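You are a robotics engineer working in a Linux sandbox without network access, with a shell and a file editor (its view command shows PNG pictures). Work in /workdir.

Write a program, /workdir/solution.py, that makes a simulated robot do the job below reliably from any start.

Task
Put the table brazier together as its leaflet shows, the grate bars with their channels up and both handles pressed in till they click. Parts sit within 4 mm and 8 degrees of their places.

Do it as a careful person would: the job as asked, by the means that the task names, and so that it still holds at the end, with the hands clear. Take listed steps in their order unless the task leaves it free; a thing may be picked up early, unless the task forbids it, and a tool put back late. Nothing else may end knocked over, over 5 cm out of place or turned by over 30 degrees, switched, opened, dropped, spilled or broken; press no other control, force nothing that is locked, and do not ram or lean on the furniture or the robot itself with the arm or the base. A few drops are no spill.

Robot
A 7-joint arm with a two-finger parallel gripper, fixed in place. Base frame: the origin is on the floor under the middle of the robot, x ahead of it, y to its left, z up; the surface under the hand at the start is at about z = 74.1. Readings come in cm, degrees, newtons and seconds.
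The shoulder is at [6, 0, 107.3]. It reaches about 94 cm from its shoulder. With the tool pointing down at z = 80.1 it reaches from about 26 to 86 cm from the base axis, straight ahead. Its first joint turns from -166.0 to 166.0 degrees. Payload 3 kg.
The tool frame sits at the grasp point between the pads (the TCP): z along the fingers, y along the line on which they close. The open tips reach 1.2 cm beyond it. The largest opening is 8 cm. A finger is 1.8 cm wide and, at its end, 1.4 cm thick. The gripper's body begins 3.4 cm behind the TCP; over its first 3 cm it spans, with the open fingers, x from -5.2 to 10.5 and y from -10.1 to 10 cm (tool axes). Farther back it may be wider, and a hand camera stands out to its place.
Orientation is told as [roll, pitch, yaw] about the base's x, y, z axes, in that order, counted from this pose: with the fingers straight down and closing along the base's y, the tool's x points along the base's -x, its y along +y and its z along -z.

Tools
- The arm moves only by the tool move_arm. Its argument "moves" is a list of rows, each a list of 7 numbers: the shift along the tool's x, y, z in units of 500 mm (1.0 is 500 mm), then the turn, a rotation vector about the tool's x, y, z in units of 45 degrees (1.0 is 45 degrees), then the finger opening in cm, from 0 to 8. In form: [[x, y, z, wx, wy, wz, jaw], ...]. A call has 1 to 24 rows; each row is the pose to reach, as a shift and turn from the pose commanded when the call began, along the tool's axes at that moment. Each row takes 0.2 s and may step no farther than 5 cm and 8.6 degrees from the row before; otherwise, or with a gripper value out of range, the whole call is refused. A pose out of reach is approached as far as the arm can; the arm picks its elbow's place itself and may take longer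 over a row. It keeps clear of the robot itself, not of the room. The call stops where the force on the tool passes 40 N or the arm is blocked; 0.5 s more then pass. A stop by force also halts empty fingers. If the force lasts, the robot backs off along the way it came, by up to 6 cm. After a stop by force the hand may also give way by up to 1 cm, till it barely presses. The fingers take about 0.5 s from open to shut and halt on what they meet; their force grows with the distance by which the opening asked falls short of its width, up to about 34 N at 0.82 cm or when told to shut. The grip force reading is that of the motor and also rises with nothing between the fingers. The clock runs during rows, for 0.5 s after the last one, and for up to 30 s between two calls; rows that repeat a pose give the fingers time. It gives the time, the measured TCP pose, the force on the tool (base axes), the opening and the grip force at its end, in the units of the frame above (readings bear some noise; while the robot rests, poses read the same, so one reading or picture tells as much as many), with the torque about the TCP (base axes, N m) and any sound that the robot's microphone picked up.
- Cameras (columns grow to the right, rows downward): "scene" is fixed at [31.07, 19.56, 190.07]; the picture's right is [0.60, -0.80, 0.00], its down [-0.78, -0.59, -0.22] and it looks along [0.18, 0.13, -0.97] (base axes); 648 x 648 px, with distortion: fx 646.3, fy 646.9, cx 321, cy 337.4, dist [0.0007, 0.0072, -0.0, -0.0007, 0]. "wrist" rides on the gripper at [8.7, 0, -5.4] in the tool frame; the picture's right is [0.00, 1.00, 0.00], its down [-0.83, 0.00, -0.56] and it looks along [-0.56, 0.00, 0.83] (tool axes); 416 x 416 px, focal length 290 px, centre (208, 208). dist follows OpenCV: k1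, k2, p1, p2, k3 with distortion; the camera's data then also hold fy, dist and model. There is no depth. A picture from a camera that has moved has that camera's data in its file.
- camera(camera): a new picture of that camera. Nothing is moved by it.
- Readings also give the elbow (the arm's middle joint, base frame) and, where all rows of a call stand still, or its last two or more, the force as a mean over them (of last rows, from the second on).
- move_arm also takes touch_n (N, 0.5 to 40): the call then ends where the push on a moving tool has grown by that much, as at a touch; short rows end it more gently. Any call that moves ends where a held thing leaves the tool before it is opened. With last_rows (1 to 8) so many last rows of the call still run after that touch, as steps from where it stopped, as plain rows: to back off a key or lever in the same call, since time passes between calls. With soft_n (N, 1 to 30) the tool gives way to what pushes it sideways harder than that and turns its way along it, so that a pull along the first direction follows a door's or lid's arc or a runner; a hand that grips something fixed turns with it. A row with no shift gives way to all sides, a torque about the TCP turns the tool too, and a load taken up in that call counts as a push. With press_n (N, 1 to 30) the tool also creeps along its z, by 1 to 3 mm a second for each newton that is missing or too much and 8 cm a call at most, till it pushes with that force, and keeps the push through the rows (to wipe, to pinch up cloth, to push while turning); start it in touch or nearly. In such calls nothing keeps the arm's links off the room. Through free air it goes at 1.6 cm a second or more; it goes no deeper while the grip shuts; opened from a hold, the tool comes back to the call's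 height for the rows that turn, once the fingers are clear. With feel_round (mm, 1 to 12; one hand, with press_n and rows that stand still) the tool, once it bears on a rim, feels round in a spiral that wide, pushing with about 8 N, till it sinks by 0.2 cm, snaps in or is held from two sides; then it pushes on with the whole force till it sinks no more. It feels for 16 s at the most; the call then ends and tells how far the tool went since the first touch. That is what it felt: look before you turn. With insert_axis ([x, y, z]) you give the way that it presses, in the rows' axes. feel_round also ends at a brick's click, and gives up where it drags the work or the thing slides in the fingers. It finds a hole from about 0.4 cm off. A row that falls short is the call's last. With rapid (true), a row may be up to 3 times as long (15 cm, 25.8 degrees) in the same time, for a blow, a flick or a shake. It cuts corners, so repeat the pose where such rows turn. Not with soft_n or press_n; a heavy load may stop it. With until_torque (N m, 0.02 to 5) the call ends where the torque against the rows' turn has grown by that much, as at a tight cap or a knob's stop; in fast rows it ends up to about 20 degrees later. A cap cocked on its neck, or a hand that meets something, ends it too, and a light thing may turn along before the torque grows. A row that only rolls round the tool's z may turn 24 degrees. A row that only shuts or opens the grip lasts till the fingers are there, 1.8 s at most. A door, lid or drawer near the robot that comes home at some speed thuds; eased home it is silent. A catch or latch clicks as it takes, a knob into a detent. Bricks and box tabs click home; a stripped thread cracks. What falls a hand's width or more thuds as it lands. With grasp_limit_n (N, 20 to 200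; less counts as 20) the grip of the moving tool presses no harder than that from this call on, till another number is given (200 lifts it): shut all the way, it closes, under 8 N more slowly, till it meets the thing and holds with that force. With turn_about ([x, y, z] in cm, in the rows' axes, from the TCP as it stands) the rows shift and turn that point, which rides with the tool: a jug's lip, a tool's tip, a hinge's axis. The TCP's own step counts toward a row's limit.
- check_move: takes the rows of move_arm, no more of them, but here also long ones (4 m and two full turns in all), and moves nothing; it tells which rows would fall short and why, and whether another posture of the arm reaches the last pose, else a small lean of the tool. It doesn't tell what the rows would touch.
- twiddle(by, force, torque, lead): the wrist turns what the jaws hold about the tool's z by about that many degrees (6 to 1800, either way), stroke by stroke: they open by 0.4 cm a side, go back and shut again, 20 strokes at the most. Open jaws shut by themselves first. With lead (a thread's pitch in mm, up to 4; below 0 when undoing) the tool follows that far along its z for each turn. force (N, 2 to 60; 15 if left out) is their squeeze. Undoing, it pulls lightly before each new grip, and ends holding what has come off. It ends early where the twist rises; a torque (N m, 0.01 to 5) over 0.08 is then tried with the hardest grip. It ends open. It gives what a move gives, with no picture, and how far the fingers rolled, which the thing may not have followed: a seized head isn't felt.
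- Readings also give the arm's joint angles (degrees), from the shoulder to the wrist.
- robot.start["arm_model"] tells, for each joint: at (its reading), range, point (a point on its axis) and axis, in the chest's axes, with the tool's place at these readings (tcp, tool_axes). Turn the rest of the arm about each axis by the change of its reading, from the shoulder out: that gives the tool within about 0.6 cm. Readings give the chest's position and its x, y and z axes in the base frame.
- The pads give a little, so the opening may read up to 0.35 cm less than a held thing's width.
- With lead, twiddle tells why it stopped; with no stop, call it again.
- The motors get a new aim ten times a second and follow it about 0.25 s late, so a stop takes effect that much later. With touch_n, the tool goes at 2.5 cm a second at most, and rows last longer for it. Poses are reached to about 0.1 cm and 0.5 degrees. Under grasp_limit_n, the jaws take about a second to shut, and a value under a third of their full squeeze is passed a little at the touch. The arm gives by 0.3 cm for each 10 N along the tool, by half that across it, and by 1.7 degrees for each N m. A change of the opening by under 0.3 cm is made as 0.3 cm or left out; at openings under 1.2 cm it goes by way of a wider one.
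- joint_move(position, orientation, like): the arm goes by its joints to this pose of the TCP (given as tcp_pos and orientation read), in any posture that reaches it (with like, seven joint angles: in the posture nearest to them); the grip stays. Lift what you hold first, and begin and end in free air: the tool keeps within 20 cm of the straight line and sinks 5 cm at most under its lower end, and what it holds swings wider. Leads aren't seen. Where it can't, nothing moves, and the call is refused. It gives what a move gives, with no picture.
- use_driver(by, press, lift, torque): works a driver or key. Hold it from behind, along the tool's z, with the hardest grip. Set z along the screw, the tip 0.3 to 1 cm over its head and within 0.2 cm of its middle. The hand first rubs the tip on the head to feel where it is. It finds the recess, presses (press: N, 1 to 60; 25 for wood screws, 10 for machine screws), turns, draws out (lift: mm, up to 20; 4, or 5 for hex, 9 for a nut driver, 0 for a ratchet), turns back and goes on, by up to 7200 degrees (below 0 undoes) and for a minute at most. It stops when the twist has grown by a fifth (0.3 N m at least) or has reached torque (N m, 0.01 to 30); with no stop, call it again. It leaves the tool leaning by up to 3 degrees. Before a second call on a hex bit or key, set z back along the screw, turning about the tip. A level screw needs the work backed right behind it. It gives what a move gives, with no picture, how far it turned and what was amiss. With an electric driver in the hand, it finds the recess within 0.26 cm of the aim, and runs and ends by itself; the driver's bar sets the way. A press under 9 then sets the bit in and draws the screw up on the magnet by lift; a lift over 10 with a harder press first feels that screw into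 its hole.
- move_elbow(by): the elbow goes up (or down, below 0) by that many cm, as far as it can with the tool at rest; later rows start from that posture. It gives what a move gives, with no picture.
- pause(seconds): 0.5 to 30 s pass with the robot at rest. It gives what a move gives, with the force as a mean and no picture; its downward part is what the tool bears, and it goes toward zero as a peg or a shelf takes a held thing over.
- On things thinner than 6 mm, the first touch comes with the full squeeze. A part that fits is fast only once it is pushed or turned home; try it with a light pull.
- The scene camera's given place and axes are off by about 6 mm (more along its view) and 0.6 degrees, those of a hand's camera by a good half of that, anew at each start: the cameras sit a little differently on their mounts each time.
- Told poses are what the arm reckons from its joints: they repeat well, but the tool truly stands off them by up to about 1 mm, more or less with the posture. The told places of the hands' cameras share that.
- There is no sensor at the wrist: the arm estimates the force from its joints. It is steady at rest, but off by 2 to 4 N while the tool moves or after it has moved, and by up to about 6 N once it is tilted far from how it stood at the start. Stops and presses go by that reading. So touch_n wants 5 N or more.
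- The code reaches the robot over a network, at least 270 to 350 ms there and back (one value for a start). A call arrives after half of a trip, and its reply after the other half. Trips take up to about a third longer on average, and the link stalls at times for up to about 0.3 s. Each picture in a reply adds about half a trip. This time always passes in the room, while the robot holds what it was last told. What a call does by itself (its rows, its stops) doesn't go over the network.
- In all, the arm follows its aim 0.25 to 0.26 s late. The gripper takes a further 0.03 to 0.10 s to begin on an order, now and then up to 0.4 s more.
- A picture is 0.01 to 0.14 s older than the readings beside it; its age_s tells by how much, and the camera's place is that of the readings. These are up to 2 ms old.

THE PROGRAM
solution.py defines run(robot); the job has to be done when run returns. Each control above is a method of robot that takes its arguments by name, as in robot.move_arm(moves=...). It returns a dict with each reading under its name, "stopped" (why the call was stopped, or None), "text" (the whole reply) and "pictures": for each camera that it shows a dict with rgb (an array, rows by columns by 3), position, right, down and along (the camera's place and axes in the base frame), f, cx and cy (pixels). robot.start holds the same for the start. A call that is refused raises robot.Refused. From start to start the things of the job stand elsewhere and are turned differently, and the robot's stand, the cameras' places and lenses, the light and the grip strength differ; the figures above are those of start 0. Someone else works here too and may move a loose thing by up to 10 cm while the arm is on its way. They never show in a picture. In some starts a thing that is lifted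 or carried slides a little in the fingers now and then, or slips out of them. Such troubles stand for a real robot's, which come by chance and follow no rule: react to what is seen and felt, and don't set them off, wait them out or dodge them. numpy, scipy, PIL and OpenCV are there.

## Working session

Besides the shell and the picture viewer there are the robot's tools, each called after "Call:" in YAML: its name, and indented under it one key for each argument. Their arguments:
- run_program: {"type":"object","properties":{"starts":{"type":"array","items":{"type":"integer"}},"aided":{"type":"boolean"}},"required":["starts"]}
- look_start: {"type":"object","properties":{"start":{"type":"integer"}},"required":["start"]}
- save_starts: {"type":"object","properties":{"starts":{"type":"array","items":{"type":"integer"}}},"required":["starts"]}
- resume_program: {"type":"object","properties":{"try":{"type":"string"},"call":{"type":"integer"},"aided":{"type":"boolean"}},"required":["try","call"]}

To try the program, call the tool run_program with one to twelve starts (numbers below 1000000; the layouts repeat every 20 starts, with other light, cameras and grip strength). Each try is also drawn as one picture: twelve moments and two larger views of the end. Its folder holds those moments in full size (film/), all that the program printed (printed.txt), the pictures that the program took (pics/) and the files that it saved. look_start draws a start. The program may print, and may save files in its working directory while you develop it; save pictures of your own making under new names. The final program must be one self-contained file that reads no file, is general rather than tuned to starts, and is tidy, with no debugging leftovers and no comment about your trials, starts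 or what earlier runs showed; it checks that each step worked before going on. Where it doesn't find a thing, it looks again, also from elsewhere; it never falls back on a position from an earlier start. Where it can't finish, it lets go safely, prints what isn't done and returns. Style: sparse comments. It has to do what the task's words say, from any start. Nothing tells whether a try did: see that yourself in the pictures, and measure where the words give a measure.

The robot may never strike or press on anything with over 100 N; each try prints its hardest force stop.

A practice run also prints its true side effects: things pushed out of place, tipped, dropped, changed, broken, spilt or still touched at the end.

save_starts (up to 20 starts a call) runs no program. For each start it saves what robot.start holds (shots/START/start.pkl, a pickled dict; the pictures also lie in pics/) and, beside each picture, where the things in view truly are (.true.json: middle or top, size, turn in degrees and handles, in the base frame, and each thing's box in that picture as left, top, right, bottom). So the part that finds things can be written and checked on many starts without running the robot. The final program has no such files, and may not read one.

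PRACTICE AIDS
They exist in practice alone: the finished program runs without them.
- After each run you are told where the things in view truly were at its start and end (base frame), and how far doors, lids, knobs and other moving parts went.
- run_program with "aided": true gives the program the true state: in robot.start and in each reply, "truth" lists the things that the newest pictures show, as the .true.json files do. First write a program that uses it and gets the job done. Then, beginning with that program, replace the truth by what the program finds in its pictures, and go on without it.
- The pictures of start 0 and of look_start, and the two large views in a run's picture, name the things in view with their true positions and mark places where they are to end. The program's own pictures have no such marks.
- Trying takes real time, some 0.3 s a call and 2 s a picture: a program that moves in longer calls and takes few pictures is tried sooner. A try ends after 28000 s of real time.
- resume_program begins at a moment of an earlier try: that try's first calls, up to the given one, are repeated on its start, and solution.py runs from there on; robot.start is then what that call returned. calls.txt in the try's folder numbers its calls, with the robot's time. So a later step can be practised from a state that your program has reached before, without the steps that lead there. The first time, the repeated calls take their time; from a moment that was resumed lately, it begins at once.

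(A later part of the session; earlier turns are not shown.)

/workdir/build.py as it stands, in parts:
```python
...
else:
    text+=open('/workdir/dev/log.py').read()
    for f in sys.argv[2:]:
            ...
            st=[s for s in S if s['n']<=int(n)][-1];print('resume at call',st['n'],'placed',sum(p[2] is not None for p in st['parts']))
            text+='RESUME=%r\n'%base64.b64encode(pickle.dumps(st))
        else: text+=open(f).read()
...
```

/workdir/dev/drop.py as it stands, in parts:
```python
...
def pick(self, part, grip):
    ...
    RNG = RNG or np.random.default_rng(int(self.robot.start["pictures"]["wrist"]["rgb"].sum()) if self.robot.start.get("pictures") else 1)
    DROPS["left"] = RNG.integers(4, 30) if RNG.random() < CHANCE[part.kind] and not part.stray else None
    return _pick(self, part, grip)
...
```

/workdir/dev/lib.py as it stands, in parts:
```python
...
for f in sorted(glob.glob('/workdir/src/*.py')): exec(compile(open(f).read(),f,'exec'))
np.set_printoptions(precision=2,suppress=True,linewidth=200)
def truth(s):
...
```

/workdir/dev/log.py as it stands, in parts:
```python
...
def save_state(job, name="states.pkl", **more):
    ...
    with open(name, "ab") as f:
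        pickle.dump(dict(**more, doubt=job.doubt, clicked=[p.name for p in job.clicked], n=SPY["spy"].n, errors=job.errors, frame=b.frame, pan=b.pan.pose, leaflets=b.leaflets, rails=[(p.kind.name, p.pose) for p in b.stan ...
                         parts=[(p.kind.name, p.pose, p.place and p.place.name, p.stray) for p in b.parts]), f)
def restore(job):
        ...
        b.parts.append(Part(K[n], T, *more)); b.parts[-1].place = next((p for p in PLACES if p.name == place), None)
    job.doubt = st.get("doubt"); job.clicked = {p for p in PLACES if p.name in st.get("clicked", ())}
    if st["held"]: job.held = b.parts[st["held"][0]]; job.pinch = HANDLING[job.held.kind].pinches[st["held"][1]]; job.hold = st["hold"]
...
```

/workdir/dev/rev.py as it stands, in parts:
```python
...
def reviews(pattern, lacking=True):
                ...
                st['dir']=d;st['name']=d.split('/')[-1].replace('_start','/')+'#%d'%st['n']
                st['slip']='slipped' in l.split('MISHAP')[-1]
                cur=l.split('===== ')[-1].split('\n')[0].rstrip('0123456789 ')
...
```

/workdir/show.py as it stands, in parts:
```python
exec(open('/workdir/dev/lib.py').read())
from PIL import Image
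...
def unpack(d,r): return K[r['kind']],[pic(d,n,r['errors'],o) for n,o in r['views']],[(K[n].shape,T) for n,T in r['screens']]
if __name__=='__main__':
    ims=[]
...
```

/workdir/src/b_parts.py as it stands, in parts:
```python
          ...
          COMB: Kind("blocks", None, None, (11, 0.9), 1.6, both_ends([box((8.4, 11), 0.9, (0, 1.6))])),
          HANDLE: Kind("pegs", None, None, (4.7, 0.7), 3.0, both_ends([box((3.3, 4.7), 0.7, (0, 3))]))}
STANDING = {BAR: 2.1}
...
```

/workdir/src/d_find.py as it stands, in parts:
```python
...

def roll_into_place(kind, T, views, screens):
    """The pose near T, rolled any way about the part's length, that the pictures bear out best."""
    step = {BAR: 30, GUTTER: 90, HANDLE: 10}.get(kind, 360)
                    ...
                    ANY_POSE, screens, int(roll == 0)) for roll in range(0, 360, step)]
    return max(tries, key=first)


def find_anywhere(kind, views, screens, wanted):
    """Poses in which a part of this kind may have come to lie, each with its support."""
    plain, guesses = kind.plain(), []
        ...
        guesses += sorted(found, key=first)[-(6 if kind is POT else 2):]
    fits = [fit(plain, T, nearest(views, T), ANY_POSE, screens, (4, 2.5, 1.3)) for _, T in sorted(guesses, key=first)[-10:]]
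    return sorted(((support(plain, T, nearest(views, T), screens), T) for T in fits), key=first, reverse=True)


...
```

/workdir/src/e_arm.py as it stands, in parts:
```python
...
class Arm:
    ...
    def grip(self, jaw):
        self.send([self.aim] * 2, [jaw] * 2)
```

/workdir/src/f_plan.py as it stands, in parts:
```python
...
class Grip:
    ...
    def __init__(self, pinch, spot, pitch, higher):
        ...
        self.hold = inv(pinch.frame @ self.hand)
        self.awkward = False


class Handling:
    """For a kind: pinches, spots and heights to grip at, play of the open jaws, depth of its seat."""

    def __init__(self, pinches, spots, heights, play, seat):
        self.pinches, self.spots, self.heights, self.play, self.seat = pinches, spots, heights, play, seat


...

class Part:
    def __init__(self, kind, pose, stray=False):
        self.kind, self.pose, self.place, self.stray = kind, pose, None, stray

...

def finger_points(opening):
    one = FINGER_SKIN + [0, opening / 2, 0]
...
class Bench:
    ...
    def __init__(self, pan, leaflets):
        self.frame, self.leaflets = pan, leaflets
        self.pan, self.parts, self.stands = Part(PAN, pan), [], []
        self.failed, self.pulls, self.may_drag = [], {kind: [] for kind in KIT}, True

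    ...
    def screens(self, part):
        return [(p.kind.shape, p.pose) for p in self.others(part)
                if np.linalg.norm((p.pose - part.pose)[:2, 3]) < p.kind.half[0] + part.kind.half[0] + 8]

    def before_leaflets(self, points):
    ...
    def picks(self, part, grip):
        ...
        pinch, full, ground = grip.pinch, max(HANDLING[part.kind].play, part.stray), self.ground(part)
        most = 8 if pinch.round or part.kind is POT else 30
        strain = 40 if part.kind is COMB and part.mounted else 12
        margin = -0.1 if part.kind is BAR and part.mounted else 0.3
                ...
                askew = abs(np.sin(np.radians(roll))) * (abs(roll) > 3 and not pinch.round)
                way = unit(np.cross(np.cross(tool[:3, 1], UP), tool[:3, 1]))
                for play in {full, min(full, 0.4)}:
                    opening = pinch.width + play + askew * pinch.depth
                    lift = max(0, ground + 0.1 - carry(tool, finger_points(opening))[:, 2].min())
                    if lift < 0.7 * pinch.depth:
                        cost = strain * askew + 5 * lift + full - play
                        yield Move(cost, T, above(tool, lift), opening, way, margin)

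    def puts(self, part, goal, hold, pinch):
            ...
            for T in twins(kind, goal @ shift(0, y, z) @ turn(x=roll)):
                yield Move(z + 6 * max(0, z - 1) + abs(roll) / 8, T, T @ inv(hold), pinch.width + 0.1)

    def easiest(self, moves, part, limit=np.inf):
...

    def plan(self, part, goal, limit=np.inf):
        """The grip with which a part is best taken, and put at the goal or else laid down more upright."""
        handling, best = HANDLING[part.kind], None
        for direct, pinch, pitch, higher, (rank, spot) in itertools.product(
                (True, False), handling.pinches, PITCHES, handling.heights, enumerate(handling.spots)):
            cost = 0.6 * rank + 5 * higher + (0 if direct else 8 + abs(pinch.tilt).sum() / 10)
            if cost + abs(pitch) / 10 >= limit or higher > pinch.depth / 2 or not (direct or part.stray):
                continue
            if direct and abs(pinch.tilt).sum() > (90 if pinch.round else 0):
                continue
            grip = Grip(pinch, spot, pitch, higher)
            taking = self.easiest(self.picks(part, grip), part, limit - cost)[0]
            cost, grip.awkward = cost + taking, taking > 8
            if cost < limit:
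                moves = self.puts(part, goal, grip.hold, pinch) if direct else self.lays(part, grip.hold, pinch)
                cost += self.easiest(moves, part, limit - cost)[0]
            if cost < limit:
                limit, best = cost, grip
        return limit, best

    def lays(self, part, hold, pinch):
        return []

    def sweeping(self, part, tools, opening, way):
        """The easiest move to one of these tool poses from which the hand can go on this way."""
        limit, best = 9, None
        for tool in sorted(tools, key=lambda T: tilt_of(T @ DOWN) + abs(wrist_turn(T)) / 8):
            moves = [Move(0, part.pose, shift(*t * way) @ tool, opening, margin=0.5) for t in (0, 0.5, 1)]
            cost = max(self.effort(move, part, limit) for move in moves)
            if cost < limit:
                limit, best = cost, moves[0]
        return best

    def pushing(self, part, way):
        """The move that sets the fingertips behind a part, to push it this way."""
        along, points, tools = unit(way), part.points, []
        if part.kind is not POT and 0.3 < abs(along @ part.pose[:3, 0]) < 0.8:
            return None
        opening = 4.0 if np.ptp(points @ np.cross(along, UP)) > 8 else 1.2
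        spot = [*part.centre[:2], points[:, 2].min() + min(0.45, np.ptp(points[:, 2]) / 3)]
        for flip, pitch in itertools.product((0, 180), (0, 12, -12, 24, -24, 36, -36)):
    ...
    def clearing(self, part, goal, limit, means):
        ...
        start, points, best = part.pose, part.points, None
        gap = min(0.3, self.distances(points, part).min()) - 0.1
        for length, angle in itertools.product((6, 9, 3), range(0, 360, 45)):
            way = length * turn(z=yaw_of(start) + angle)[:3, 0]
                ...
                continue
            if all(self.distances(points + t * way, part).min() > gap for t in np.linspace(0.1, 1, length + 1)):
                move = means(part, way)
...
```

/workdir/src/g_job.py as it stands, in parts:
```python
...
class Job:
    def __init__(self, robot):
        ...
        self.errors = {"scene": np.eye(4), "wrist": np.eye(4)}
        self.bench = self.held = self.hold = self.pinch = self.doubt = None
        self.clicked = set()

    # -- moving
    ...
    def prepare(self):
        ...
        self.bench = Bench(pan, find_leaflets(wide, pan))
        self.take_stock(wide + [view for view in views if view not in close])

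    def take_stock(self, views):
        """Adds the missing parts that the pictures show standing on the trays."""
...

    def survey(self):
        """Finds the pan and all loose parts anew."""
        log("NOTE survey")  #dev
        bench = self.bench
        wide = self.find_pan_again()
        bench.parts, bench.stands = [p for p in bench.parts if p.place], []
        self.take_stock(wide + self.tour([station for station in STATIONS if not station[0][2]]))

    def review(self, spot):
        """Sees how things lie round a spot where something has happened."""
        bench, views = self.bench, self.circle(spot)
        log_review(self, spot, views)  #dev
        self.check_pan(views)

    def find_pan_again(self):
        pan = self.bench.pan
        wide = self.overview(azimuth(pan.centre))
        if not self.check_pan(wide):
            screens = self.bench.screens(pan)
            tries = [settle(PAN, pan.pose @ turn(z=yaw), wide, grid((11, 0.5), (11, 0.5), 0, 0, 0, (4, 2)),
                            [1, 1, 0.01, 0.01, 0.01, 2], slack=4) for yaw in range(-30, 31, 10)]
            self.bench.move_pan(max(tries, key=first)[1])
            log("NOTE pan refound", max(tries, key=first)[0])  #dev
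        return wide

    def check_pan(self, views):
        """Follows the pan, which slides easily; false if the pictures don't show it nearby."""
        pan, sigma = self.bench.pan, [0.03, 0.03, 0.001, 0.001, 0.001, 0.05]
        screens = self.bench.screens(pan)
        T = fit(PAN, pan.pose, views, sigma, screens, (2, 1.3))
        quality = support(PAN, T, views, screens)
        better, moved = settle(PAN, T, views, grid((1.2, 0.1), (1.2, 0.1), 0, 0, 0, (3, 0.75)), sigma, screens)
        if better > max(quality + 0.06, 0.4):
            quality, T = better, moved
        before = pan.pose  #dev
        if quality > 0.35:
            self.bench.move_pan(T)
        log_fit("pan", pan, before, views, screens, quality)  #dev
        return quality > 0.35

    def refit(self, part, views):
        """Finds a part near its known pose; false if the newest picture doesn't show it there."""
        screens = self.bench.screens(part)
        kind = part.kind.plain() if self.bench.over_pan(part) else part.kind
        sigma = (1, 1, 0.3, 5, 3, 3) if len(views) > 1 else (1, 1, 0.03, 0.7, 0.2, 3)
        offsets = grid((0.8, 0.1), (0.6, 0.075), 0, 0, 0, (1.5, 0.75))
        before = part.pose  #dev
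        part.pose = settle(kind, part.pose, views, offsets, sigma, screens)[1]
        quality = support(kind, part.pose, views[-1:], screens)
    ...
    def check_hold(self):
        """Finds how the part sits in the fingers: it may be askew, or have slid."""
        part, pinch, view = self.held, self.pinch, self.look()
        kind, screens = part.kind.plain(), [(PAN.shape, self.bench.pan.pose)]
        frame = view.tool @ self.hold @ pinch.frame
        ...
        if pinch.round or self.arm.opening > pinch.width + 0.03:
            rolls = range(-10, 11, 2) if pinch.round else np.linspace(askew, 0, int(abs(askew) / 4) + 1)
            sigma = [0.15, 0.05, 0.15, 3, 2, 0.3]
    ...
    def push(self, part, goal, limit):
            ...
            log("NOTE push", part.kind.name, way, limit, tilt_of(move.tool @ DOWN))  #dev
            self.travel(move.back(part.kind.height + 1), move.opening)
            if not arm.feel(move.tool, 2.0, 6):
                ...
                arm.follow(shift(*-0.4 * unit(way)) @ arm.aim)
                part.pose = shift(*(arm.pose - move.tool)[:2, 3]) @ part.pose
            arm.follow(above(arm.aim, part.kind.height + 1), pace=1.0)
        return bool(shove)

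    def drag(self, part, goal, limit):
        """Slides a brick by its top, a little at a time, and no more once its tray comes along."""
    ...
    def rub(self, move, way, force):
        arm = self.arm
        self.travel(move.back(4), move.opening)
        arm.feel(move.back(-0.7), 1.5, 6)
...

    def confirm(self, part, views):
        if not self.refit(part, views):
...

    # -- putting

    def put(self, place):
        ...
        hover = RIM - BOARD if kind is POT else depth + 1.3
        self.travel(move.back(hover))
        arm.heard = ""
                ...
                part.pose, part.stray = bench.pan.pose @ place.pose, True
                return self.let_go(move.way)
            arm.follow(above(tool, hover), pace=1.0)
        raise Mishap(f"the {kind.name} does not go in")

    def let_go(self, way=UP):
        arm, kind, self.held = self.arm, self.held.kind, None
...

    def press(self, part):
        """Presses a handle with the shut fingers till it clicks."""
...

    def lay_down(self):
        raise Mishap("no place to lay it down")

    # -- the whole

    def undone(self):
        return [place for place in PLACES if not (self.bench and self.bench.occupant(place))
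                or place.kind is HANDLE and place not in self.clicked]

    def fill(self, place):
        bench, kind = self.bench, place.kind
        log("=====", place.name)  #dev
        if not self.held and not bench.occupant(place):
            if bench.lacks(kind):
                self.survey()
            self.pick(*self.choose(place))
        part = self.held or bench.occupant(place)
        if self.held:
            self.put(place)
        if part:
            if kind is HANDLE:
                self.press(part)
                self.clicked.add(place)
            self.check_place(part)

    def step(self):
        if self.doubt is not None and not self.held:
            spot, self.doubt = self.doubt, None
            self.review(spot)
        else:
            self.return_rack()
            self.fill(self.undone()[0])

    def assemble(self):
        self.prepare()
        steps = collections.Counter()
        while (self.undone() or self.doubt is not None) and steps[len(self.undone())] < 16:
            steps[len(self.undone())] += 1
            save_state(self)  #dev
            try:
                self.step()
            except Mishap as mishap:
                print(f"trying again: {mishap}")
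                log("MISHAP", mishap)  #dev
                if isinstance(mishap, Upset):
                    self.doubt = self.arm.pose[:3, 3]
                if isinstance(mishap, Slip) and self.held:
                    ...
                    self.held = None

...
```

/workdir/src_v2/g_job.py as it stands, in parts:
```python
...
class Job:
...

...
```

```bash
cd /workdir && python3 - <<'E'
import numpy as np
P=np.array([(.17,0),(.85,.6),(.85,1.47),(-.17,0),(-.85,.6),(-.85,1.47)])-(0,.66)
for r in range(0,181,10):
    a=np.radians(r);Q=P@np.array([[np.cos(a),np.sin(a)],[-np.sin(a),np.cos(a)]])
    print(r,round(sum((Q@[s*.7071,-.7071]).max() for s in(1,-1))/1.414,2),end='; ')
E
cat t11.py | head -30; python3 show.py 026_start36 77 79 125
```

```text
0 0.91; 10 0.97; 20 1.04; 30 1.07; 40 1.08; 50 1.12; 60 1.21; 70 1.26; 80 1.27; 90 1.29; 100 1.33; 110 1.34; 120 1.3; 130 1.23; 140 1.27; 150 1.44; 160 1.56; 170 1.64; 180 1.66; exec(open('dev/lib.py').read())
import multiprocessing as mp
cal=pickle.load(open('dev/cal.pkl','rb'))
def log(*a): pass
stock=pickle.load(open('dev/stock.pkl','rb'))
K={k.name:k for k in KIT}
def one(d):
    st,V,err,tr=load(d);T,e=cal[d];err.update(e);out=[]
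    b=Bench(T,find_leaflets(V['over'],T))
    b.parts=[Part(K[n],P) for n,P in stock[d]];b.stands=[Part(STANDS[p.kind],p.pose) for p in b.parts if p.kind in STANDS]
    t0=time.time()
    for pl in places():
        loose=[p for p in b.parts if p.kind is pl.kind and not p.place]
        if not loose: out.append('missing '+pl.name);continue
        part=min(loose,key=lambda p:np.linalg.norm(p.pose[:2,3]-SHOULDER[:2]));note=''
        c,g=b.plan(part,T@pl.pose)
        if g is None or g.awkward:
            if part.mounted:
                r=len(b.pulls[part.kind])<1+(part.kind is BAR) and b.tray_pull(part);note='pull(%.0f)'%c+'-none'*(not r)
                if r:
                    b.pulls[part.kind].append(r)
                    for p in b.parts+b.stands:
                        if p.kind in(part.kind,STANDS[part.kind]) and not p.place: p.pose=shift(*r[1])@p.pose
            else:
                r=b.clearing(part,T@pl.pose,c,b.pushing);note='push(%.0f)'%c
                if not r: r=b.clearing(part,T@pl.pose,c,b.dragging);note='drag(%.0f)'%c+'-none'*(not r)
                if r: part.pose=shift(*r[1])@part.pose
            c,g=b.plan(part,T@pl.pose)
        name=pl.name.replace('grate ','').replace('fire','').replace('grease ','')
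        if g is None: out.append(name+' NONE '+note)
```

View /workdir/v/a.png

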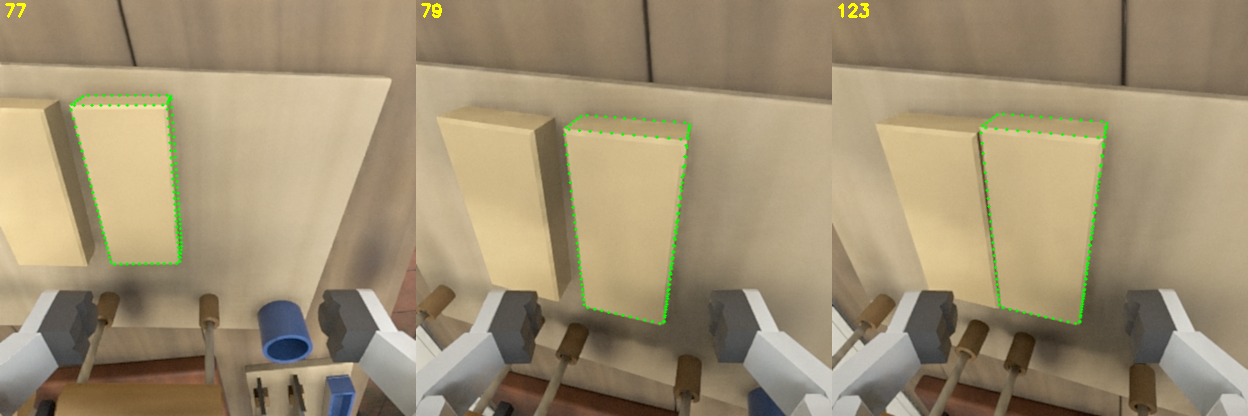

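```bash
cd /workdir && python3 - <<'E'
from ed import *
edit('f_plan.py','''        self.awkward = False
''','''        self.bite, self.awkward, self.direct = pinch.depth - higher, False, True
''','''        most = 8 if pinch.round or part.kind is POT else 30
''','''        most = 8 if pinch.round or part.kind is POT else 40 if part.kind is COMB else 30
''','''                    if lift < 0.7 * pinch.depth:''','''                    if grip.bite - lift - askew * pinch.width / 2 > 0.45 * pinch.depth:''',
'''                way = unit(np.cross(np.cross(tool[:3, 1], UP), tool[:3, 1]))
''','','''opening, way, margin)''','''opening, along_pads(tool), margin)''',
'''def finger_points(''','''def along_pads(tool):
    """The most upward way in which open fingers slide off a part."""
    return unit(np.cross(np.cross(tool[:3, 1], UP), tool[:3, 1]))


def tipped(kind, T, angle):
    """A pose turned about the part's length (the pot: across it), with its lowest point as low as before."""
    R = shift(*kind.middle) @ (turn(y=angle) if kind is POT else turn(x=angle)) @ shift(*-kind.middle)
    corners = carry(R, kind.shape.corners)
    return T @ shift(0, -(corners[:, 1].min() + corners[:, 1].max()) / 2, -corners[:, 2].min()) @ R


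def finger_points(''',
'''        self.pan, self.parts, self.stands = Part(PAN, pan), [], []
''','''        self.pan, self.parts, self.stands, self.homes = Part(PAN, pan), [], [], []
''',
'''                yield Move(z + 6 * max(0, z - 1) + abs(roll) / 8, T, T @ inv(hold), pinch.width + 0.1)
''','''                tool = T @ inv(hold)
                way = along_pads(tool) if kind is HANDLE else UP
                yield Move(z + 6 * max(0, z - 1) + abs(roll) / 8, T, tool, pinch.width + 0.1, way)
''',
'''    """For a kind: pinches, spots and heights to grip at, play of the open jaws, depth of its seat."""

    def __init__(self, pinches, spots, heights, play, seat):
        self.pinches, self.spots, self.heights, self.play, self.seat = pinches, spots, heights, play, seat
''','''    """For a kind: pinches, spots and heights to grip at, play of the open jaws, depth of its seat."""

    def __init__(self, pinches, spots, heights, play, seat):
        self.pinches, self.spots, self.heights, self.play, self.seat = pinches, spots, heights, play, seat
''',
'''

class Part:''','''
# How far from upright a part may be let go and still right itself.
RIGHTS_ITSELF = {BRICK: 60, POT: 35, GUTTER: 55, BAR: 30, COMB: 0, HANDLE: 0}


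class Part:''')
block('f_plan.py','    def plan(self','    def sweeping','''    def plan(self, part, goal, limit=np.inf):
        """The grip with which a part is best taken, and put at the goal or else laid down more upright."""
        limit, best = self.best_grip(part, lambda hold, pinch: self.puts(part, goal, hold, pinch), True, limit)
        if part.stray and limit > 12:
            rests = self.rests(part, goal)
            limit, other = self.best_grip(part, lambda *held: self.lays(rests, *held), False, limit)
            best = other or best
        return limit, best

    def best_grip(self, part, endings, direct, limit):
        handling, best = HANDLING[part.kind], None
        pinches = [p for p in handling.pinches if not direct or abs(p.tilt).sum() <= (90 if p.round else 0)]
        for pitch, pinch, higher, (rank, spot) in itertools.product(
                PITCHES, pinches, handling.heights, enumerate(handling.spots)):
            cost = 0.6 * rank + 5 * higher + (0 if direct else 8)
            if cost + abs(pitch) / 10 < limit:
                grip = Grip(pinch, spot, pitch, higher)
                taking = self.easiest(self.picks(part, grip), part, limit - cost)[0]
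                cost, grip.awkward, grip.direct = cost + taking, taking > 8 + 6 * part.stray, direct
                if cost < limit:
                    cost += self.easiest(endings(grip.hold, pinch), part, limit - cost)[0]
                if cost < limit:
                    limit, best = cost, grip
        return limit, best

    def rests(self, part, goal):
        """Poses in which a part can be laid down for a new grip, each with what it leaves to do."""
        kind, pan = part.kind, self.pan.pose
        spots = [p.pose @ turn(z=yaw) for p in self.homes if p.kind is BRICK for yaw in (0, 90)]
        if kind is BAR:
            spots = [p.pose for p in self.homes if p.kind is BAR] + [pan @ p.pose for p in PLACES if p.kind is BAR]
        elif kind is GUTTER:
            spots += [pan @ level([x, MIDDLE, RIM], 90) for x in (-10.5, -8.4, 8.4, 10.5)]
        angles = (90, -90) if kind in (COMB, HANDLE) else range(-130, 131, 10) if kind is not BRICK else range(-60, 61, 10)
        rests = [(abs(angle) / 8 + 10 * (abs(angle) > RIGHTS_ITSELF[kind]), tipped(kind, T, angle))
                 for T in spots if self.is_free(part, T) for angle in angles]
        if kind is COMB:
            for ledge in (level([-15.3, MIDDLE, RIM], -90), level([0, DRAIN - 1.1, BRACKET + 1.8], 0)):
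                before, part.pose = part.pose, tipped(COMB, pan @ ledge, 90)
                cost = self.best_grip(part, lambda hold, pinch: self.puts(part, goal, hold, pinch), True, 40)[0]
                rests.append((cost / 4, part.pose))
                part.pose = before
        return [(cost, S) for cost, T in rests for S in ([T] if kind is POT else twins(kind, T))]

    def is_free(self, part, T):
        spine = carry(T, part.kind.middle + np.linspace(-1, 1, 30)[:, None] * [part.kind.half[0], 0, 0])
        others = [p.points for p in self.parts if p is not part and (p.kind is part.kind or not p.place)]
        return all(np.linalg.norm(spine[:, None] - p, axis=2).min() > part.kind.half[1] + 0.8 for p in others)

    def lays(self, rests, hold, pinch):
        """Moves that let a part, held so, go at one of these rests or a little over it."""
        opening = pinch.width + 0.6
        for cost, T in rests:
            tool = T @ inv(hold)
            if tool[2, 2] < -0.34:
                yield from (Move(cost + 2 * z, above(T, z), above(tool, z), opening, along_pads(tool))
                            for z in (0.1, 0.5, 1.0))

''')
edit('d_find.py','''    return sorted(((support(plain, T, nearest(views, T), screens), T) for T in fits), key=first, reverse=True)
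''','''    return fits
''','''may have come to lie, each with its support."""''','''may have come to lie."""''',
'''    fits = [fit(plain, T, nearest(views, T), ANY_POSE, screens, (4, 2.5, 1.3)) for _, T in sorted(guesses, key=first)[-10:]]
    return fits
''','''    return [fit(plain, T, nearest(views, T), ANY_POSE, screens, (4, 2.5, 1.3))
            for _, T in sorted(guesses, key=first)[-12:]]
''',
'''    return max(tries, key=first)


def find_anywhere''','''    return [T for _, T in tries]


def find_anywhere''','''    """The pose near T, rolled any way about the part's length, that the pictures bear out best."""''','''    """The poses near T, rolled any way about the part's length, that lie on the pictures' edges."""''','def roll_into_place','def rolled_fits')
block('g_job.py','    def review(self','    def find_pan_again','''    def review(self, spot):
        """Sees how things lie round a spot where something has happened."""
        bench, views = self.bench, self.circle(spot)
        log_review(self, spot, views)  #dev
        self.check_pan(views)
        unsure = [part for part in bench.parts if not self.recheck(part, views)]
        bench.parts = [part for part in bench.parts if part not in unsure]
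        self.find_strays(views, unsure)
        for part in unsure:
            there = support(part.kind.plain(), part.pose, views, bench.screens(part)) > 0.4
            log("NOTE unsure", part.kind.name, there)  #dev
            if there and bench.lacks(part.kind) and bench.can_lie(part):
                bench.parts.append(part)

    def recheck(self, part, views):
        """Follows a part that may have been nudged or rolled; false if the pictures leave it in doubt."""
        kind, screens = part.kind.plain(), self.bench.screens(part)
        if exposure(kind, part.pose, views, screens) < (2 if part.place else 1.2):
            return True
        T = fit(kind, part.pose, views, ANY_POSE, screens, (2, 1.3))
        quality = support(kind, T, views, screens)
        if part.kind is BAR:
            rolled = [(support(kind, S, views, screens) - 0.03, S) for S in rolled_fits(BAR, T, views, screens)]
            quality, T = max([(quality, T)] + rolled, key=first)
        if quality > 0.62:
            part.stray |= bool(part.place) or tilt_of(T) > 8 or np.linalg.norm((T - part.pose)[:3, 3]) > 1.5
            part.pose = T
            self.bench.assign(part)
        log("  recheck", kind.name, quality, tilt_of(T), part.stray, part.place and part.place.name)  #dev
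        return quality > 0.62

    def find_strays(self, views, unsure=()):
        """Adds the missing parts that the pictures show, however they lie."""
        bench = self.bench
        for kind in KIT:
            while bench.lacks(kind):
                screens = [(p.kind.shape, p.pose) for p in bench.others(None)]
                poses = find_anywhere(kind, views, screens, bench.may_be_part)
                poses += [T for p in unsure if p.kind is kind for T in rolled_fits(kind, p.pose, views, screens)]
                sign, part = self.likeliest(kind, poses, views)
                log("NOTE sign", kind.name, sign)  #dev
                if sign > 0.1:
                    close = nearest(views, part.pose) if sign > 0.7 else self.circle(part.centre)
                    poses = rolled_fits(kind, part.pose, close, screens)
                    poses += [] if sign > 0.7 else find_anywhere(kind, close, screens, bench.may_be_part)
                    sign, part = self.likeliest(kind, poses, close)
                    part and log_fit("stray", part, part.pose, close, screens, sign)  #dev
                if sign < (0.45 if kind is BAR else 0.3):
                    break
                bench.parts.append(part)
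                bench.assign(part)
                log("NOTE found", sign, carry(inv(bench.pan.pose), part.centre).round(), round(tilt_of(part.pose)), part.place and part.place.name or "")  #dev

    def likeliest(self, kind, poses, views):
        parts = filter(self.bench.can_lie, (Part(kind, twins(kind, T)[0], stray=True) for T in poses))
        return max(((evidence(kind, p.pose, nearest(views, p.pose), self.bench.screens(p)), p) for p in parts),
                   key=first, default=(0, None))

''')
block('g_job.py','    def survey(self','    def review(self','''    def survey(self):
        """Finds the pan and the parts on the trays anew."""
        log("NOTE survey")  #dev
        bench = self.bench
        views = self.find_pan_again() + self.tour([station for station in STATIONS if not station[0][2]])
        bench.parts, bench.stands = [p for p in bench.parts if p.place], []
        self.take_stock(views)
        if any(map(bench.lacks, KIT)):
            self.find_strays(views + self.tour([station for station in STATIONS if station[0][2]]))

''')
edit('g_job.py','''        self.take_stock(wide + [view for view in views if view not in close])
''','''        self.take_stock(wide + [view for view in views if view not in close])
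        self.bench.homes = [Part(p.kind, p.pose) for p in self.bench.parts if tilt_of(p.pose) < 4]
''','''self.pinch = self.doubt = None
        self.clicked = set()
''','''self.pinch = None
        self.clicked, self.doubts, self.tries = set(), [], 0
''','''                part.pose = shift(*(arm.pose - move.tool)[:2, 3]) @ part.pose
            arm.follow(above(arm.aim, part.kind.height + 1), pace=1.0)
''','''                part.pose = shift(*(arm.pose - move.tool)[:2, 3]) @ part.pose
            arm.follow(above(arm.aim, 4), pace=1.0)
            if part.stray:
                raise Upset(f"the {part.kind.name} had to be pushed clear")
''','self.travel(move.back(part.kind.height + 1), move.opening)','self.travel(move.back(4), move.opening)')
block('g_job.py','    def confirm(self','    # -- putting','''    def aim_at(self, part, grip):
        """Finds a part on its tray exactly, from two sides."""
        views = [self.look_along(part, heading_of(self.approach(part, grip).tool), 4, 8)]
        if self.refit(part, views):
            move = self.approach(part, grip)
            self.travel(move.back(grip.pinch.depth + 2), max(move.opening, 4))
            if self.refit(part, views + [self.look()]):
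                return
        self.bench.parts.remove(part)
        raise Mishap(f"the {part.kind.name} is not where it was")

    def pick(self, part, grip):
        arm, pinch = self.arm, grip.pinch
        if not part.stray:
            self.aim_at(part, grip)
        move = self.approach(part, grip)
        if part.stray or abs(untwist(inv(arm.aim) @ move.tool)[3:]).max() > 8:
            self.travel(move.back(pinch.depth + 2), move.opening)
        arm.follow(move.back(pinch.depth + 0.5), jaw=move.opening)
        if not arm.feel(move.tool, 2.0, 7) or np.linalg.norm((arm.pose - move.tool)[:3, 3]) < 0.3:
            arm.grip(0)
        if not (arm.squeezes() and pinch.width - 0.3 < arm.opening < max(pinch.width + 0.2, move.opening - 0.3)):
            self.bench.failed.append(move.tool)
            arm.grip(move.opening)
            arm.follow(move.back(pinch.depth + 1.5), pace=1.0)
            raise Upset(f"the fingers did not get round the {part.kind.name}")
        self.held, self.pinch, self.hold = part, pinch, pinch.centred(inv(arm.pose) @ move.pose)
        self.tries = 2 * grip.direct
        arm.follow(above(arm.aim, 3), pace=1.0)
        if abs((self.hold @ pinch.frame)[1, 2]) > 0.06 or part.stray:
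            self.check_hold()

''')
edit('e_arm.py','''        self.send([self.aim] * 2, [jaw] * 2)
''','''        if self.send([self.aim] * 2, [jaw] * 2):
            self.send([self.aim] * 2, [jaw] * 2)

    def squeezes(self):
        return self.jaw == 0 and self.opening > 0.2 and self.reading["grip_force"] > 5
''')
edit('g_job.py','''        part, pinch, view = self.held, self.pinch, self.look()
''','''        if not self.arm.squeezes():
            raise Slip("the fingers are empty")
        part, pinch, view = self.held, self.pinch, self.look()
''','self.travel(move.back(hover))','self.travel(above(move.tool, hover))',
'''        raise Mishap(f"the {kind.name} does not go in")''','''        raise Upset(f"the {kind.name} does not go in")''',
'''                return self.let_go(move.way)''','''                return self.let_go(move.way, 0.25 if kind in (BAR, BRICK, GUTTER) else 0.4)''')
block('g_job.py','    def let_go(self','    def press(self','''    def let_go(self, way, play):
        arm, self.held = self.arm, None
        arm.send([above(arm.pose, 0.03)])
        arm.grip(max(self.pinch.width, arm.opening) + play)
        arm.follow(shift(*max(2.5, self.pinch.depth + 1) * way) @ arm.aim, pace=0.6)

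''')
block('g_job.py','    def lay_down(self','    # -- the whole','''    def lay_down(self):
        """Lays what is held aside, as upright as the hand can."""
        arm, bench, part = self.arm, self.bench, self.held
        rests = bench.rests(part, bench.pan.pose @ self.undone()[0].pose)
        move = bench.easiest(bench.lays(rests, self.hold, self.pinch), part)[1]
        if move is None:
            raise Mishap(f"there is no room to lay the {part.kind.name} down")
        log("NOTE lay", carry(inv(bench.pan.pose), move.pose[:3, 3]).round(), round(tilt_of(move.pose)), "lean", round(tilt_of(move.tool @ DOWN)))  #dev
        bench.failed.append(move.tool)
        self.travel(above(move.tool, 3))
        self.check_hold()
        arm.feel(move.pose @ inv(self.hold), 2.0, 6)
        bench.parts.remove(part)
        self.doubts.append(carry(move.pose, part.kind.middle))
        self.let_go(move.way, 0.6)

''')
block('g_job.py','    def fill(self','    def withdraw','''    def fill(self, place):
        bench, kind = self.bench, place.kind
        log("=====", place.name)  #dev
        if not self.held and not bench.occupant(place):
            self.pick(*self.choose(place))
        part = self.held or bench.occupant(place)
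        if self.held:
            self.tries -= 1
            if self.tries < 0:
                return self.lay_down()
            self.put(place)
        if kind is HANDLE:
            self.press(part)
            self.clicked.add(place)
        self.check_place(part)

    def step(self):
        if self.held:
            return self.fill(self.undone()[0])
        if self.doubts:
            return self.review(self.doubts.pop())
        if any(map(self.bench.lacks, KIT)):
            self.survey()
        self.return_rack()
        for place in self.undone()[:1]:
            self.fill(place)

    def assemble(self):
        self.prepare()
        steps = collections.Counter()
        while (self.undone() or self.doubts) and steps[len(self.undone())] < 20:
            steps[len(self.undone())] += 1
            save_state(self)  #dev
            try:
                self.step()
            except Mishap as mishap:
                print(f"trying again: {mishap}")
                log("MISHAP", mishap)  #dev
                if isinstance(mishap, Upset):
                    self.doubts = [self.arm.pose[:3, 3]]
                if isinstance(mishap, Slip) and self.held:
                    self.bench.parts.remove(self.held)
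                    self.held = None

''')
edit('/workdir/dev/log.py','doubt=job.doubt,','doubts=job.doubts, tries=job.tries, homes=[(p.kind.name, p.pose) for p in b.homes],','job.doubt = st.get("doubt");','job.doubts = st.get("doubts", [] if st.get("doubt") is None else [st["doubt"]]); job.tries = st.get("tries", 2); b.homes = [Part(K[n], T) for n, T in st["homes"]];')
edit('/workdir/build.py','''            text+='RESUME''','''            st.setdefault('homes',[p[:2] for p in S[0]['parts']])
            text+='RESUME''')
edit('/workdir/dev/lib.py','''    b.stands=[''','''    b.homes=[Part(K[n],T) for n,T in st.get('homes',())]
    b.stands=[''')
edit('/workdir/dev/rev.py','''                st['slip']''','''                st.setdefault('homes',[p[:2] for p in states(d.split('/')[-1])[0]['parts']])
                st['slip']''')
E
grep -h "mv#" runs/023_start7*/log.txt | grep -o "jaw 0.0 [0-9.]* [0-9.]*" | awk '{k=sprintf("%.1f",$3); if(!(k in m)||$4<m[k])m[k]=$4; n[k]++} END{for(k in m)print k,m[k],n[k]}' | sort -n | tr '\n' ';'
cat > t38.py <<'E'
exec(open('/workdir/dev/rev.py').read())
from multiprocessing import Pool
cv2.setNumThreads(1)
R=[r for r in reviews(sys.argv[1],False) if not sys.argv[2:] or any(a in r['name'] for a in sys.argv[2:])]
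def log(*a): pass
log_review=log_fit=log
def desc(b,part,g,goal):
    if g is None: return 'NONE'
    m=b.easiest(b.picks(part,g),part)[1];e=b.easiest(b.puts(part,goal,g.hold,g.pinch) if g.direct else b.lays(b.rests(part,goal),g.hold,g.pinch),part)[1]
    return f"pinch{g.pinch.tilt} hand{untwist(g.hand@DOWN)[[0,2,4]].round(1)} lean{tilt_of(m.tool@DOWN):.0f} askew{np.degrees(np.arcsin((inv(m.tool)@m.pose@g.pinch.frame)[1,2])):.0f} room{np.array(b.room(m.tool,m.opening,part)).round(1)}{' awk'*int(g.awkward)} -> {'put' if g.direct else 'lay'}{carry(inv(b.pan.pose),e.pose[:3,3]).round()} t{tilt_of(e.pose):.0f} lean{tilt_of(e.tool@DOWN):.0f}"
def one(i):
    st=R[i];job=Job.__new__(Job);b=job.bench=bench_of(st);V=views_of(st);job.circle=lambda s:V;job.clicked=set();t=time.time()
    job.review(st['spot']);s='%s %.0fs'%(st['name'],time.time()-t)
    for part in [p for p in b.parts if p.stray]:
        t=time.time();goal=b.pan.pose@next(p for p in job.undone() if p.kind is part.kind).pose
        c,g=b.plan(part,goal);s+=f"\n   {part.kind.name}{carry(inv(b.pan.pose),part.centre).round()} t{tilt_of(part.pose):.0f} cost {c:.0f} "+desc(b,part,g,goal)
        if g is None or g.awkward:
            r=b.clearing(part,goal,c,b.pushing);s+=' push '+str(r and ((b.pan.pose[:3,:3].T@r[1]).round(),round(tilt_of(r[0].tool@DOWN))))
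            if not r: r=b.clearing(part,goal,c,b.dragging);s+=' drag '+str(r and r[1].round())
        s+=' %.0fs'%(time.time()-t)
    print(s,flush=True)
    return st['name'],dict(st,parts=[(p.kind.name,p.pose,p.place and p.place.name,p.stray) for p in b.parts],kind=None)
if __name__=='__main__':
    with Pool(2) as p: O=dict(p.map(one,range(len(R)),1))
    old=pickle.load(open('dev/reviewed.pkl','rb')) if os.path.exists('dev/reviewed.pkl') else {}
    pickle.dump({**old,**O},open('dev/reviewed.pkl','wb'))
E
echo; export OMP_NUM_THREADS=1 OPENBLAS_NUM_THREADS=1; time python3 t38.py '02[36]*' '63#' '10#52' '10#314' '/2#73' '21#98' '21#260' '21#306' '25#482' '6#73' '6#353' '7#159' | sed 's/  */ /g; s/\[ /[/g'
```

```text
0.0 20.6 40;0.5 26.3 54;0.6 32.8 1;0.7 33.5 1;1.6 26.5 160;1.7 26.4 85;1.8 32.5 7;2.0 26.6 56;2.4 26.7 28;3.7 32.6 16;3.8 26.5 16;4.4 26.5 114;
023/63#367 34s
 grate bar[-31. -10. 3.] t0 cost 4 pinch[0. 0.] hand[-2. 0.5 -0. ] lean0 askew-0 room[0. 3.2] -> put[2. 1. 11.] t0 lean0 1s
026/10#52 76s
 firebrick[37. -20. 2.] t1 cost 4 pinch[0. 0.] hand[0. 0.7 -0. ] lean0 askew1 room[1. 3.2] -> put[-9. 2. 7.] t8 lean8 2s
 handle[25. -9. 5.] t5 cost 0 pinch[0. 0.] hand[0. -0. -0.] lean0 askew5 room[4. 3.5] -> put[-15. 2. 7.] t0 lean0 0s
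026/10#314 40s
 grate bar[-25. -5. 3.] t65 cost 12 pinch[0. 0.] hand[3.8 0.5 -0. ] lean38 askew28 room[0.7 1.1] -> put[2. 1. 11.] t0 lean0 6s
026/21#98 37s
 firebrick[33. -18. 2.] t1 cost 2 pinch[0. 0.] hand[-1.5 0.4 -0. ] lean0 askew1 room[0.8 0.8] -> put[-3. 2. 6.] t0 lean0 0s
 grease pot[21. -14. 2.] t16 cost 5 pinch[0. 0.] hand[0. 0.2 -0. ] lean16 askew-0 room[1.5 0.9] -> put[0. -8. 2.] t0 lean0 4s
 handle[27. -9. 5.] t1 cost 0 pinch[0. 0.] hand[0. -0. -0.] lean1 askew-0 room[4. 2.4] -> put[-15. 2. 7.] t0 lean0 0s
026/21#260 19s
 comb[0. -15. 0.] t91 cost inf NONE push None drag None 3s
026/2#73 78s
 firebrick[39. 8. 2.] t17 cost 7 pinch[0. 0.] hand[0. 0.7 -0. ] lean4 askew-13 room[1.2 1.4] -> put[9. 2. 7.] t8 lean8 2s
 firebrick[19. -4. 11.] t16 cost 7 pinch[0. 0.] hand[0. 0.7 -6. ] lean4 askew-11 room[0.4 5. ] -> put[9. 2. 7.] t8 lean10 4s
 handle[22. 1. 5.] t10 cost 2 pinch[0. 0.] hand[2. -0. -0.] lean4 askew-6 room[0.6 0.8] -> put[-15. 2. 7.] t0 lean0 1s
026/21#306 55s
 handle[28. 3. 5.] t10 cost 3 pinch[0. 0.] hand[0. -0. -0.] lean4 askew6 room[4.1 1.7] -> put[-15. 2. 7.] t0 lean0 2s
026/25#482 48s
 handle[17. 9. 5.] t90 cost 42 pinch[70. 0.] hand[0. -0.1 45. ] lean45 askew3 room[0.8 1.4] -> lay[34. -6. 3.] t90 lean48 8s
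026/6#73 33s
 firebrick[19. 1. 2.] t16 cost inf NONE push None drag None 23s
 handle[23. 7. 5.] t5 cost 0 pinch[0. 0.] hand[0. -0. -0.] lean1 askew-5 room[4.1 1.7] -> put[-15. 2. 7.] t0 lean0 0s
026/7#159 43s
 gutter[0. -8. 9.] t32 cost 5 pinch[0. 0.] hand[-4.6 0.5 -0. ] lean32 askew0 room[0.5 3. ] -> put[0. -8. 8.] t0 lean0 1s
 handle[22. 3. 5.] t5 cost 0 pinch[0. 0.] hand[0. -0. -0.] lean1 askew-5 room[2.6 1.8] -> put[-15. 2. 7.] t0 lean0 0s
026/6#353 81s
 grate bar[-30. -7. 3.] t64 cost 30 pinch[-48.6 0. ] hand[-2. 0.5 -6. ] lean10 askew-8 room[-0.3 0.9] awk -> lay[-28. -21. 2.] t21 lean28 push (array([-0., 3., 0.]), 12) 95s
 grate bar[-30. -4. 3.] t0 cost 9 pinch[0. 0.] hand[-2. 0.6 -6. ] lean6 askew-0 room[-0. 1.] -> put[2. 1. 11.] t0 lean6 3s
real	6m38.574s
user	11m35.570s
sys	0m0.758s
```

```bash
cd /workdir && python3 - <<'E'
from ed import *
edit('f_plan.py','''        gap = min(0.3, self.distances(points, part).min()) - 0.1
''','''        gaps = np.minimum(0.3, self.distances(points, part)) - 0.1 - 0.3 * part.stray
''','''all(self.distances(points + t * way, part).min() > gap for t in np.linspace(0.1, 1, length + 1))''','''all((self.distances(points + t * way, part) > gaps).all() for t in np.linspace(0.1, 1, length + 1))''',
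'taking > 8 + 6 * part.stray, direct','taking > (25 if part.stray else 8), direct')
edit('g_job.py','''        if quality > 0.62:
            part.stray |= bool(part.place) or tilt_of(T) > 8 or np.linalg.norm((T - part.pose)[:3, 3]) > 1.5
            part.pose = T
            self.bench.assign(part)
''','''        seen = quality > (0.5 if part.kind is HANDLE else 0.62)
        change = np.linalg.norm(carry(T, kind.shape.corners) - carry(part.pose, kind.shape.corners), axis=1).mean()
        if seen and (part.stray or change > 0.3):
            part.pose, part.stray = T, part.stray or not part.mounted or tilt_of(T) > 10
            self.bench.assign(part)
''','''        return quality > 0.62
''','''        return seen
''','''        self.check_pan(views)
        unsure''','''        self.reviewed = spot
        self.check_pan(views)
        unsure''','self.hold = self.pinch = None','self.hold = self.pinch = self.reviewed = None',
'''            self.pick(*self.choose(place))
''','''            part, grip = self.choose(place)
            if part.stray and (self.reviewed is None or np.linalg.norm((part.centre - self.reviewed)[:2]) > 8):
                return self.review(part.centre)
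            self.reviewed = None
            self.pick(part, grip)
''')
E
cat > t39.py <<'E'
exec(open('/workdir/dev/rev.py').read())
for st in reviews('02[36]*',False):
    b=bench_of(st);V=views_of(st)
    for p in b.parts:
        sc=b.screens(p);k=p.kind
        if k is HANDLE and exposure(k,p.pose,V,sc)>1.2:
            T=fit(k.plain(),p.pose,V,ANY_POSE,sc,(2,1.3));print(st['name'][4:],'%.2f t%d'%(support(k.plain(),T,V,sc),tilt_of(T)),end='; ')
E
export OMP_NUM_THREADS=1 OPENBLAS_NUM_THREADS=1; python3 t39.py; echo; sed -i 's/^np.set_printoptions(precision=2,suppress=True,linewidth=200)/&/' dev/lib.py; python3 t11.py 2>&1 | cut -c1-330
```

```text
66#113 0.71 t4; 66#113 0.68 t4; 10#52 0.61 t4; 10#52 0.60 t4; 2#73 0.27 t6; 2#73 0.22 t3; 2#158 0.45 t6; 2#158 0.37 t3; 2#201 0.77 t10; 2#220 0.45 t5; 21#98 0.46 t3; 21#98 0.65 t3; 25#296 0.71 t5; 25#296 0.56 t2; 34#293 0.74 t2; 34#293 0.61 t3; 34#520 0.63 t3; 36#95 0.60 t4; 36#140 0.26 t3; 36#183 0.59 t4; 6#73 0.59 t3; 6#73 0.66 t2; 7#159 0.71 t5; 7#159 0.61 t3; 
25 (20s): comb 2 pull(19) 2.7=2.1+0.6 sp-2 z0.25 p-0 r-4
7 (29s): comb 1 pull(16) 0.6=0.0+0.6 sp-2 z0.25 p-0 r0; comb 2 pull(14)-none 14.3=13.7+0.6 sp-2 z0.25 p-0 r-16
0 (16s): comb 1 pull(11) 0.6=0.0+0.6 sp-2 z0.25 p-0 r0
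10 (26s): comb 1 pull(16) 0.6=0.0+0.6 sp-2 z0.25 p-0 r-0; comb 2 pull(14)-none 14.5=11.9+0.3 sp-2 z0.70 p-0 r-16
21 (32s): comb 1 pull(16) 0.7=0.0+0.7 sp-2 z0.25 p-0 r-0; comb 2 pull(14)-none 14.0=13.4+0.6 sp-2 z0.25 p-0 r-16; bar 8  9.9=7.2+2.7 sp-2 z0.59 p-20 r-8; bar 9 pull(inf) 9.1=6.2+2.8 sp-2 z0.59 p-20 r-8
34 (22s): comb 2 pull(17) 0.6=0.0+0.6 sp-2 z0.25 p-0 r-0; bar 8 pull(14) 8.4=5.6+2.7 sp-2 z0.59 p-20 r0; bar 9  9.2=6.4+2.8 sp-2 z0.59 p-20 r-8
36 (40s): brick 2 push(18) 7.2=1.1+2.4 sp-3 z0.70 p-0 r-4; comb 1 pull(11) 0.6=0.0+0.6 sp-2 z0.25 p-0 r-0
37 (26s): comb 1 pull(14) 0.6=0.0+0.6 sp-2 z0.25 p-0 r-0; comb 2 pull(10)-none 10.4=9.8+0.6 sp-2 z0.25 p-0 r-12
6 (21s): comb 2 pull(17) 0.6=0.0+0.6 sp-2 z0.25 p-0 r-0; bar 7 pull(13) 7.5=6.2+1.3 sp-2 z0.56 p-6 r-4; bar 8  8.3=6.3+2.0 sp-2 z0.58 p-12 r-12; bar 9 pull(inf) 10.9=8.9+2.1 sp-2 z0.58 p-12 r-12
9 (32s): comb 1 pull(16) 0.6=0.0+0.6 sp-2 z0.25 p-0 r0; comb 2 pull(15)-none 15.0=12.4+0.3 sp-2 z0.70 p-0 r-16
```

```bash
cd /workdir && python3 - <<'E'
from ed import *
edit('b_parts.py','''HANDLE: Kind("pegs", None, None, (4.7, 0.7), 3.0, both_ends([box((3.3, 4.7), 0.7, (0, 3))]))}''',
'''HANDLE: Kind("pegs", Shape(both_ends([rod(0.75, 2, (0, 3), (4, 0))])), None, (4.7, 0.7), 3.0,
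                       both_ends([box((3.3, 4.7), 0.7, (0, 3))]))}''')
edit('f_plan.py','''        return [(p.kind.shape, p.pose) for p in self.others(part)
                if np.linalg.norm((p.pose - part.pose)[:2, 3]) < p.kind.half[0] + part.kind.half[0] + 8]
''','''        """The things that may hide a part."""
        near = [p for p in self.others(part) + self.stands if part is None
                or np.linalg.norm((p.pose - part.pose)[:2, 3]) < p.kind.half[0] + part.kind.half[0] + 8]
        return [(p.kind.shape, p.pose) for p in near if p.kind.shape]
''')
edit('g_job.py','''        unsure = [part for part in bench.parts if not self.recheck(part, views)]
        bench.parts = [part for part in bench.parts if part not in unsure]
        self.find_strays(views, unsure)
''','''        self.find_strays(views)
        unsure = [part for part in known if not self.recheck(part, views)]
        if unsure:
            bench.parts = [part for part in bench.parts if part not in unsure]
            self.find_strays(views, unsure)
''','''        bench, views = self.bench, self.circle(spot)
''','''        bench, known, views = self.bench, list(self.bench.parts), self.circle(spot)
''','screens = [(p.kind.shape, p.pose) for p in bench.others(None)]','screens = bench.screens(None)',
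'rolls = range(-10, 11, 2) if','rolls = range(-14, 15, 2) if')
E
export OMP_NUM_THREADS=1 OPENBLAS_NUM_THREADS=1; python3 t39.py; sed -i 's/RNG.integers(4, 30)/RNG.integers(8, 24)/; s/^CHANCE.*/CHANCE = {BRICK: .15, POT: .6, GUTTER: .6, COMB: .2, BAR: .35, HANDLE: .6}/' dev/drop.py; python3 build.py dev dev/drop.py
```

```text
66#113 0.77 t0; 66#113 0.77 t0; 10#52 0.69 t0; 10#52 0.70 t0; 2#73 0.26 t2; 2#73 0.20 t2; 2#158 0.50 t2; 2#220 0.40 t9; 21#98 0.42 t1; 21#98 0.79 t0; 25#296 0.80 t0; 34#293 0.80 t0; 34#293 0.85 t0; 34#520 0.79 t0; 36#95 0.65 t0; 36#140 0.21 t5; 36#183 0.68 t1; 6#73 0.70 t0; 6#73 0.70 t0; 2074 lines
```

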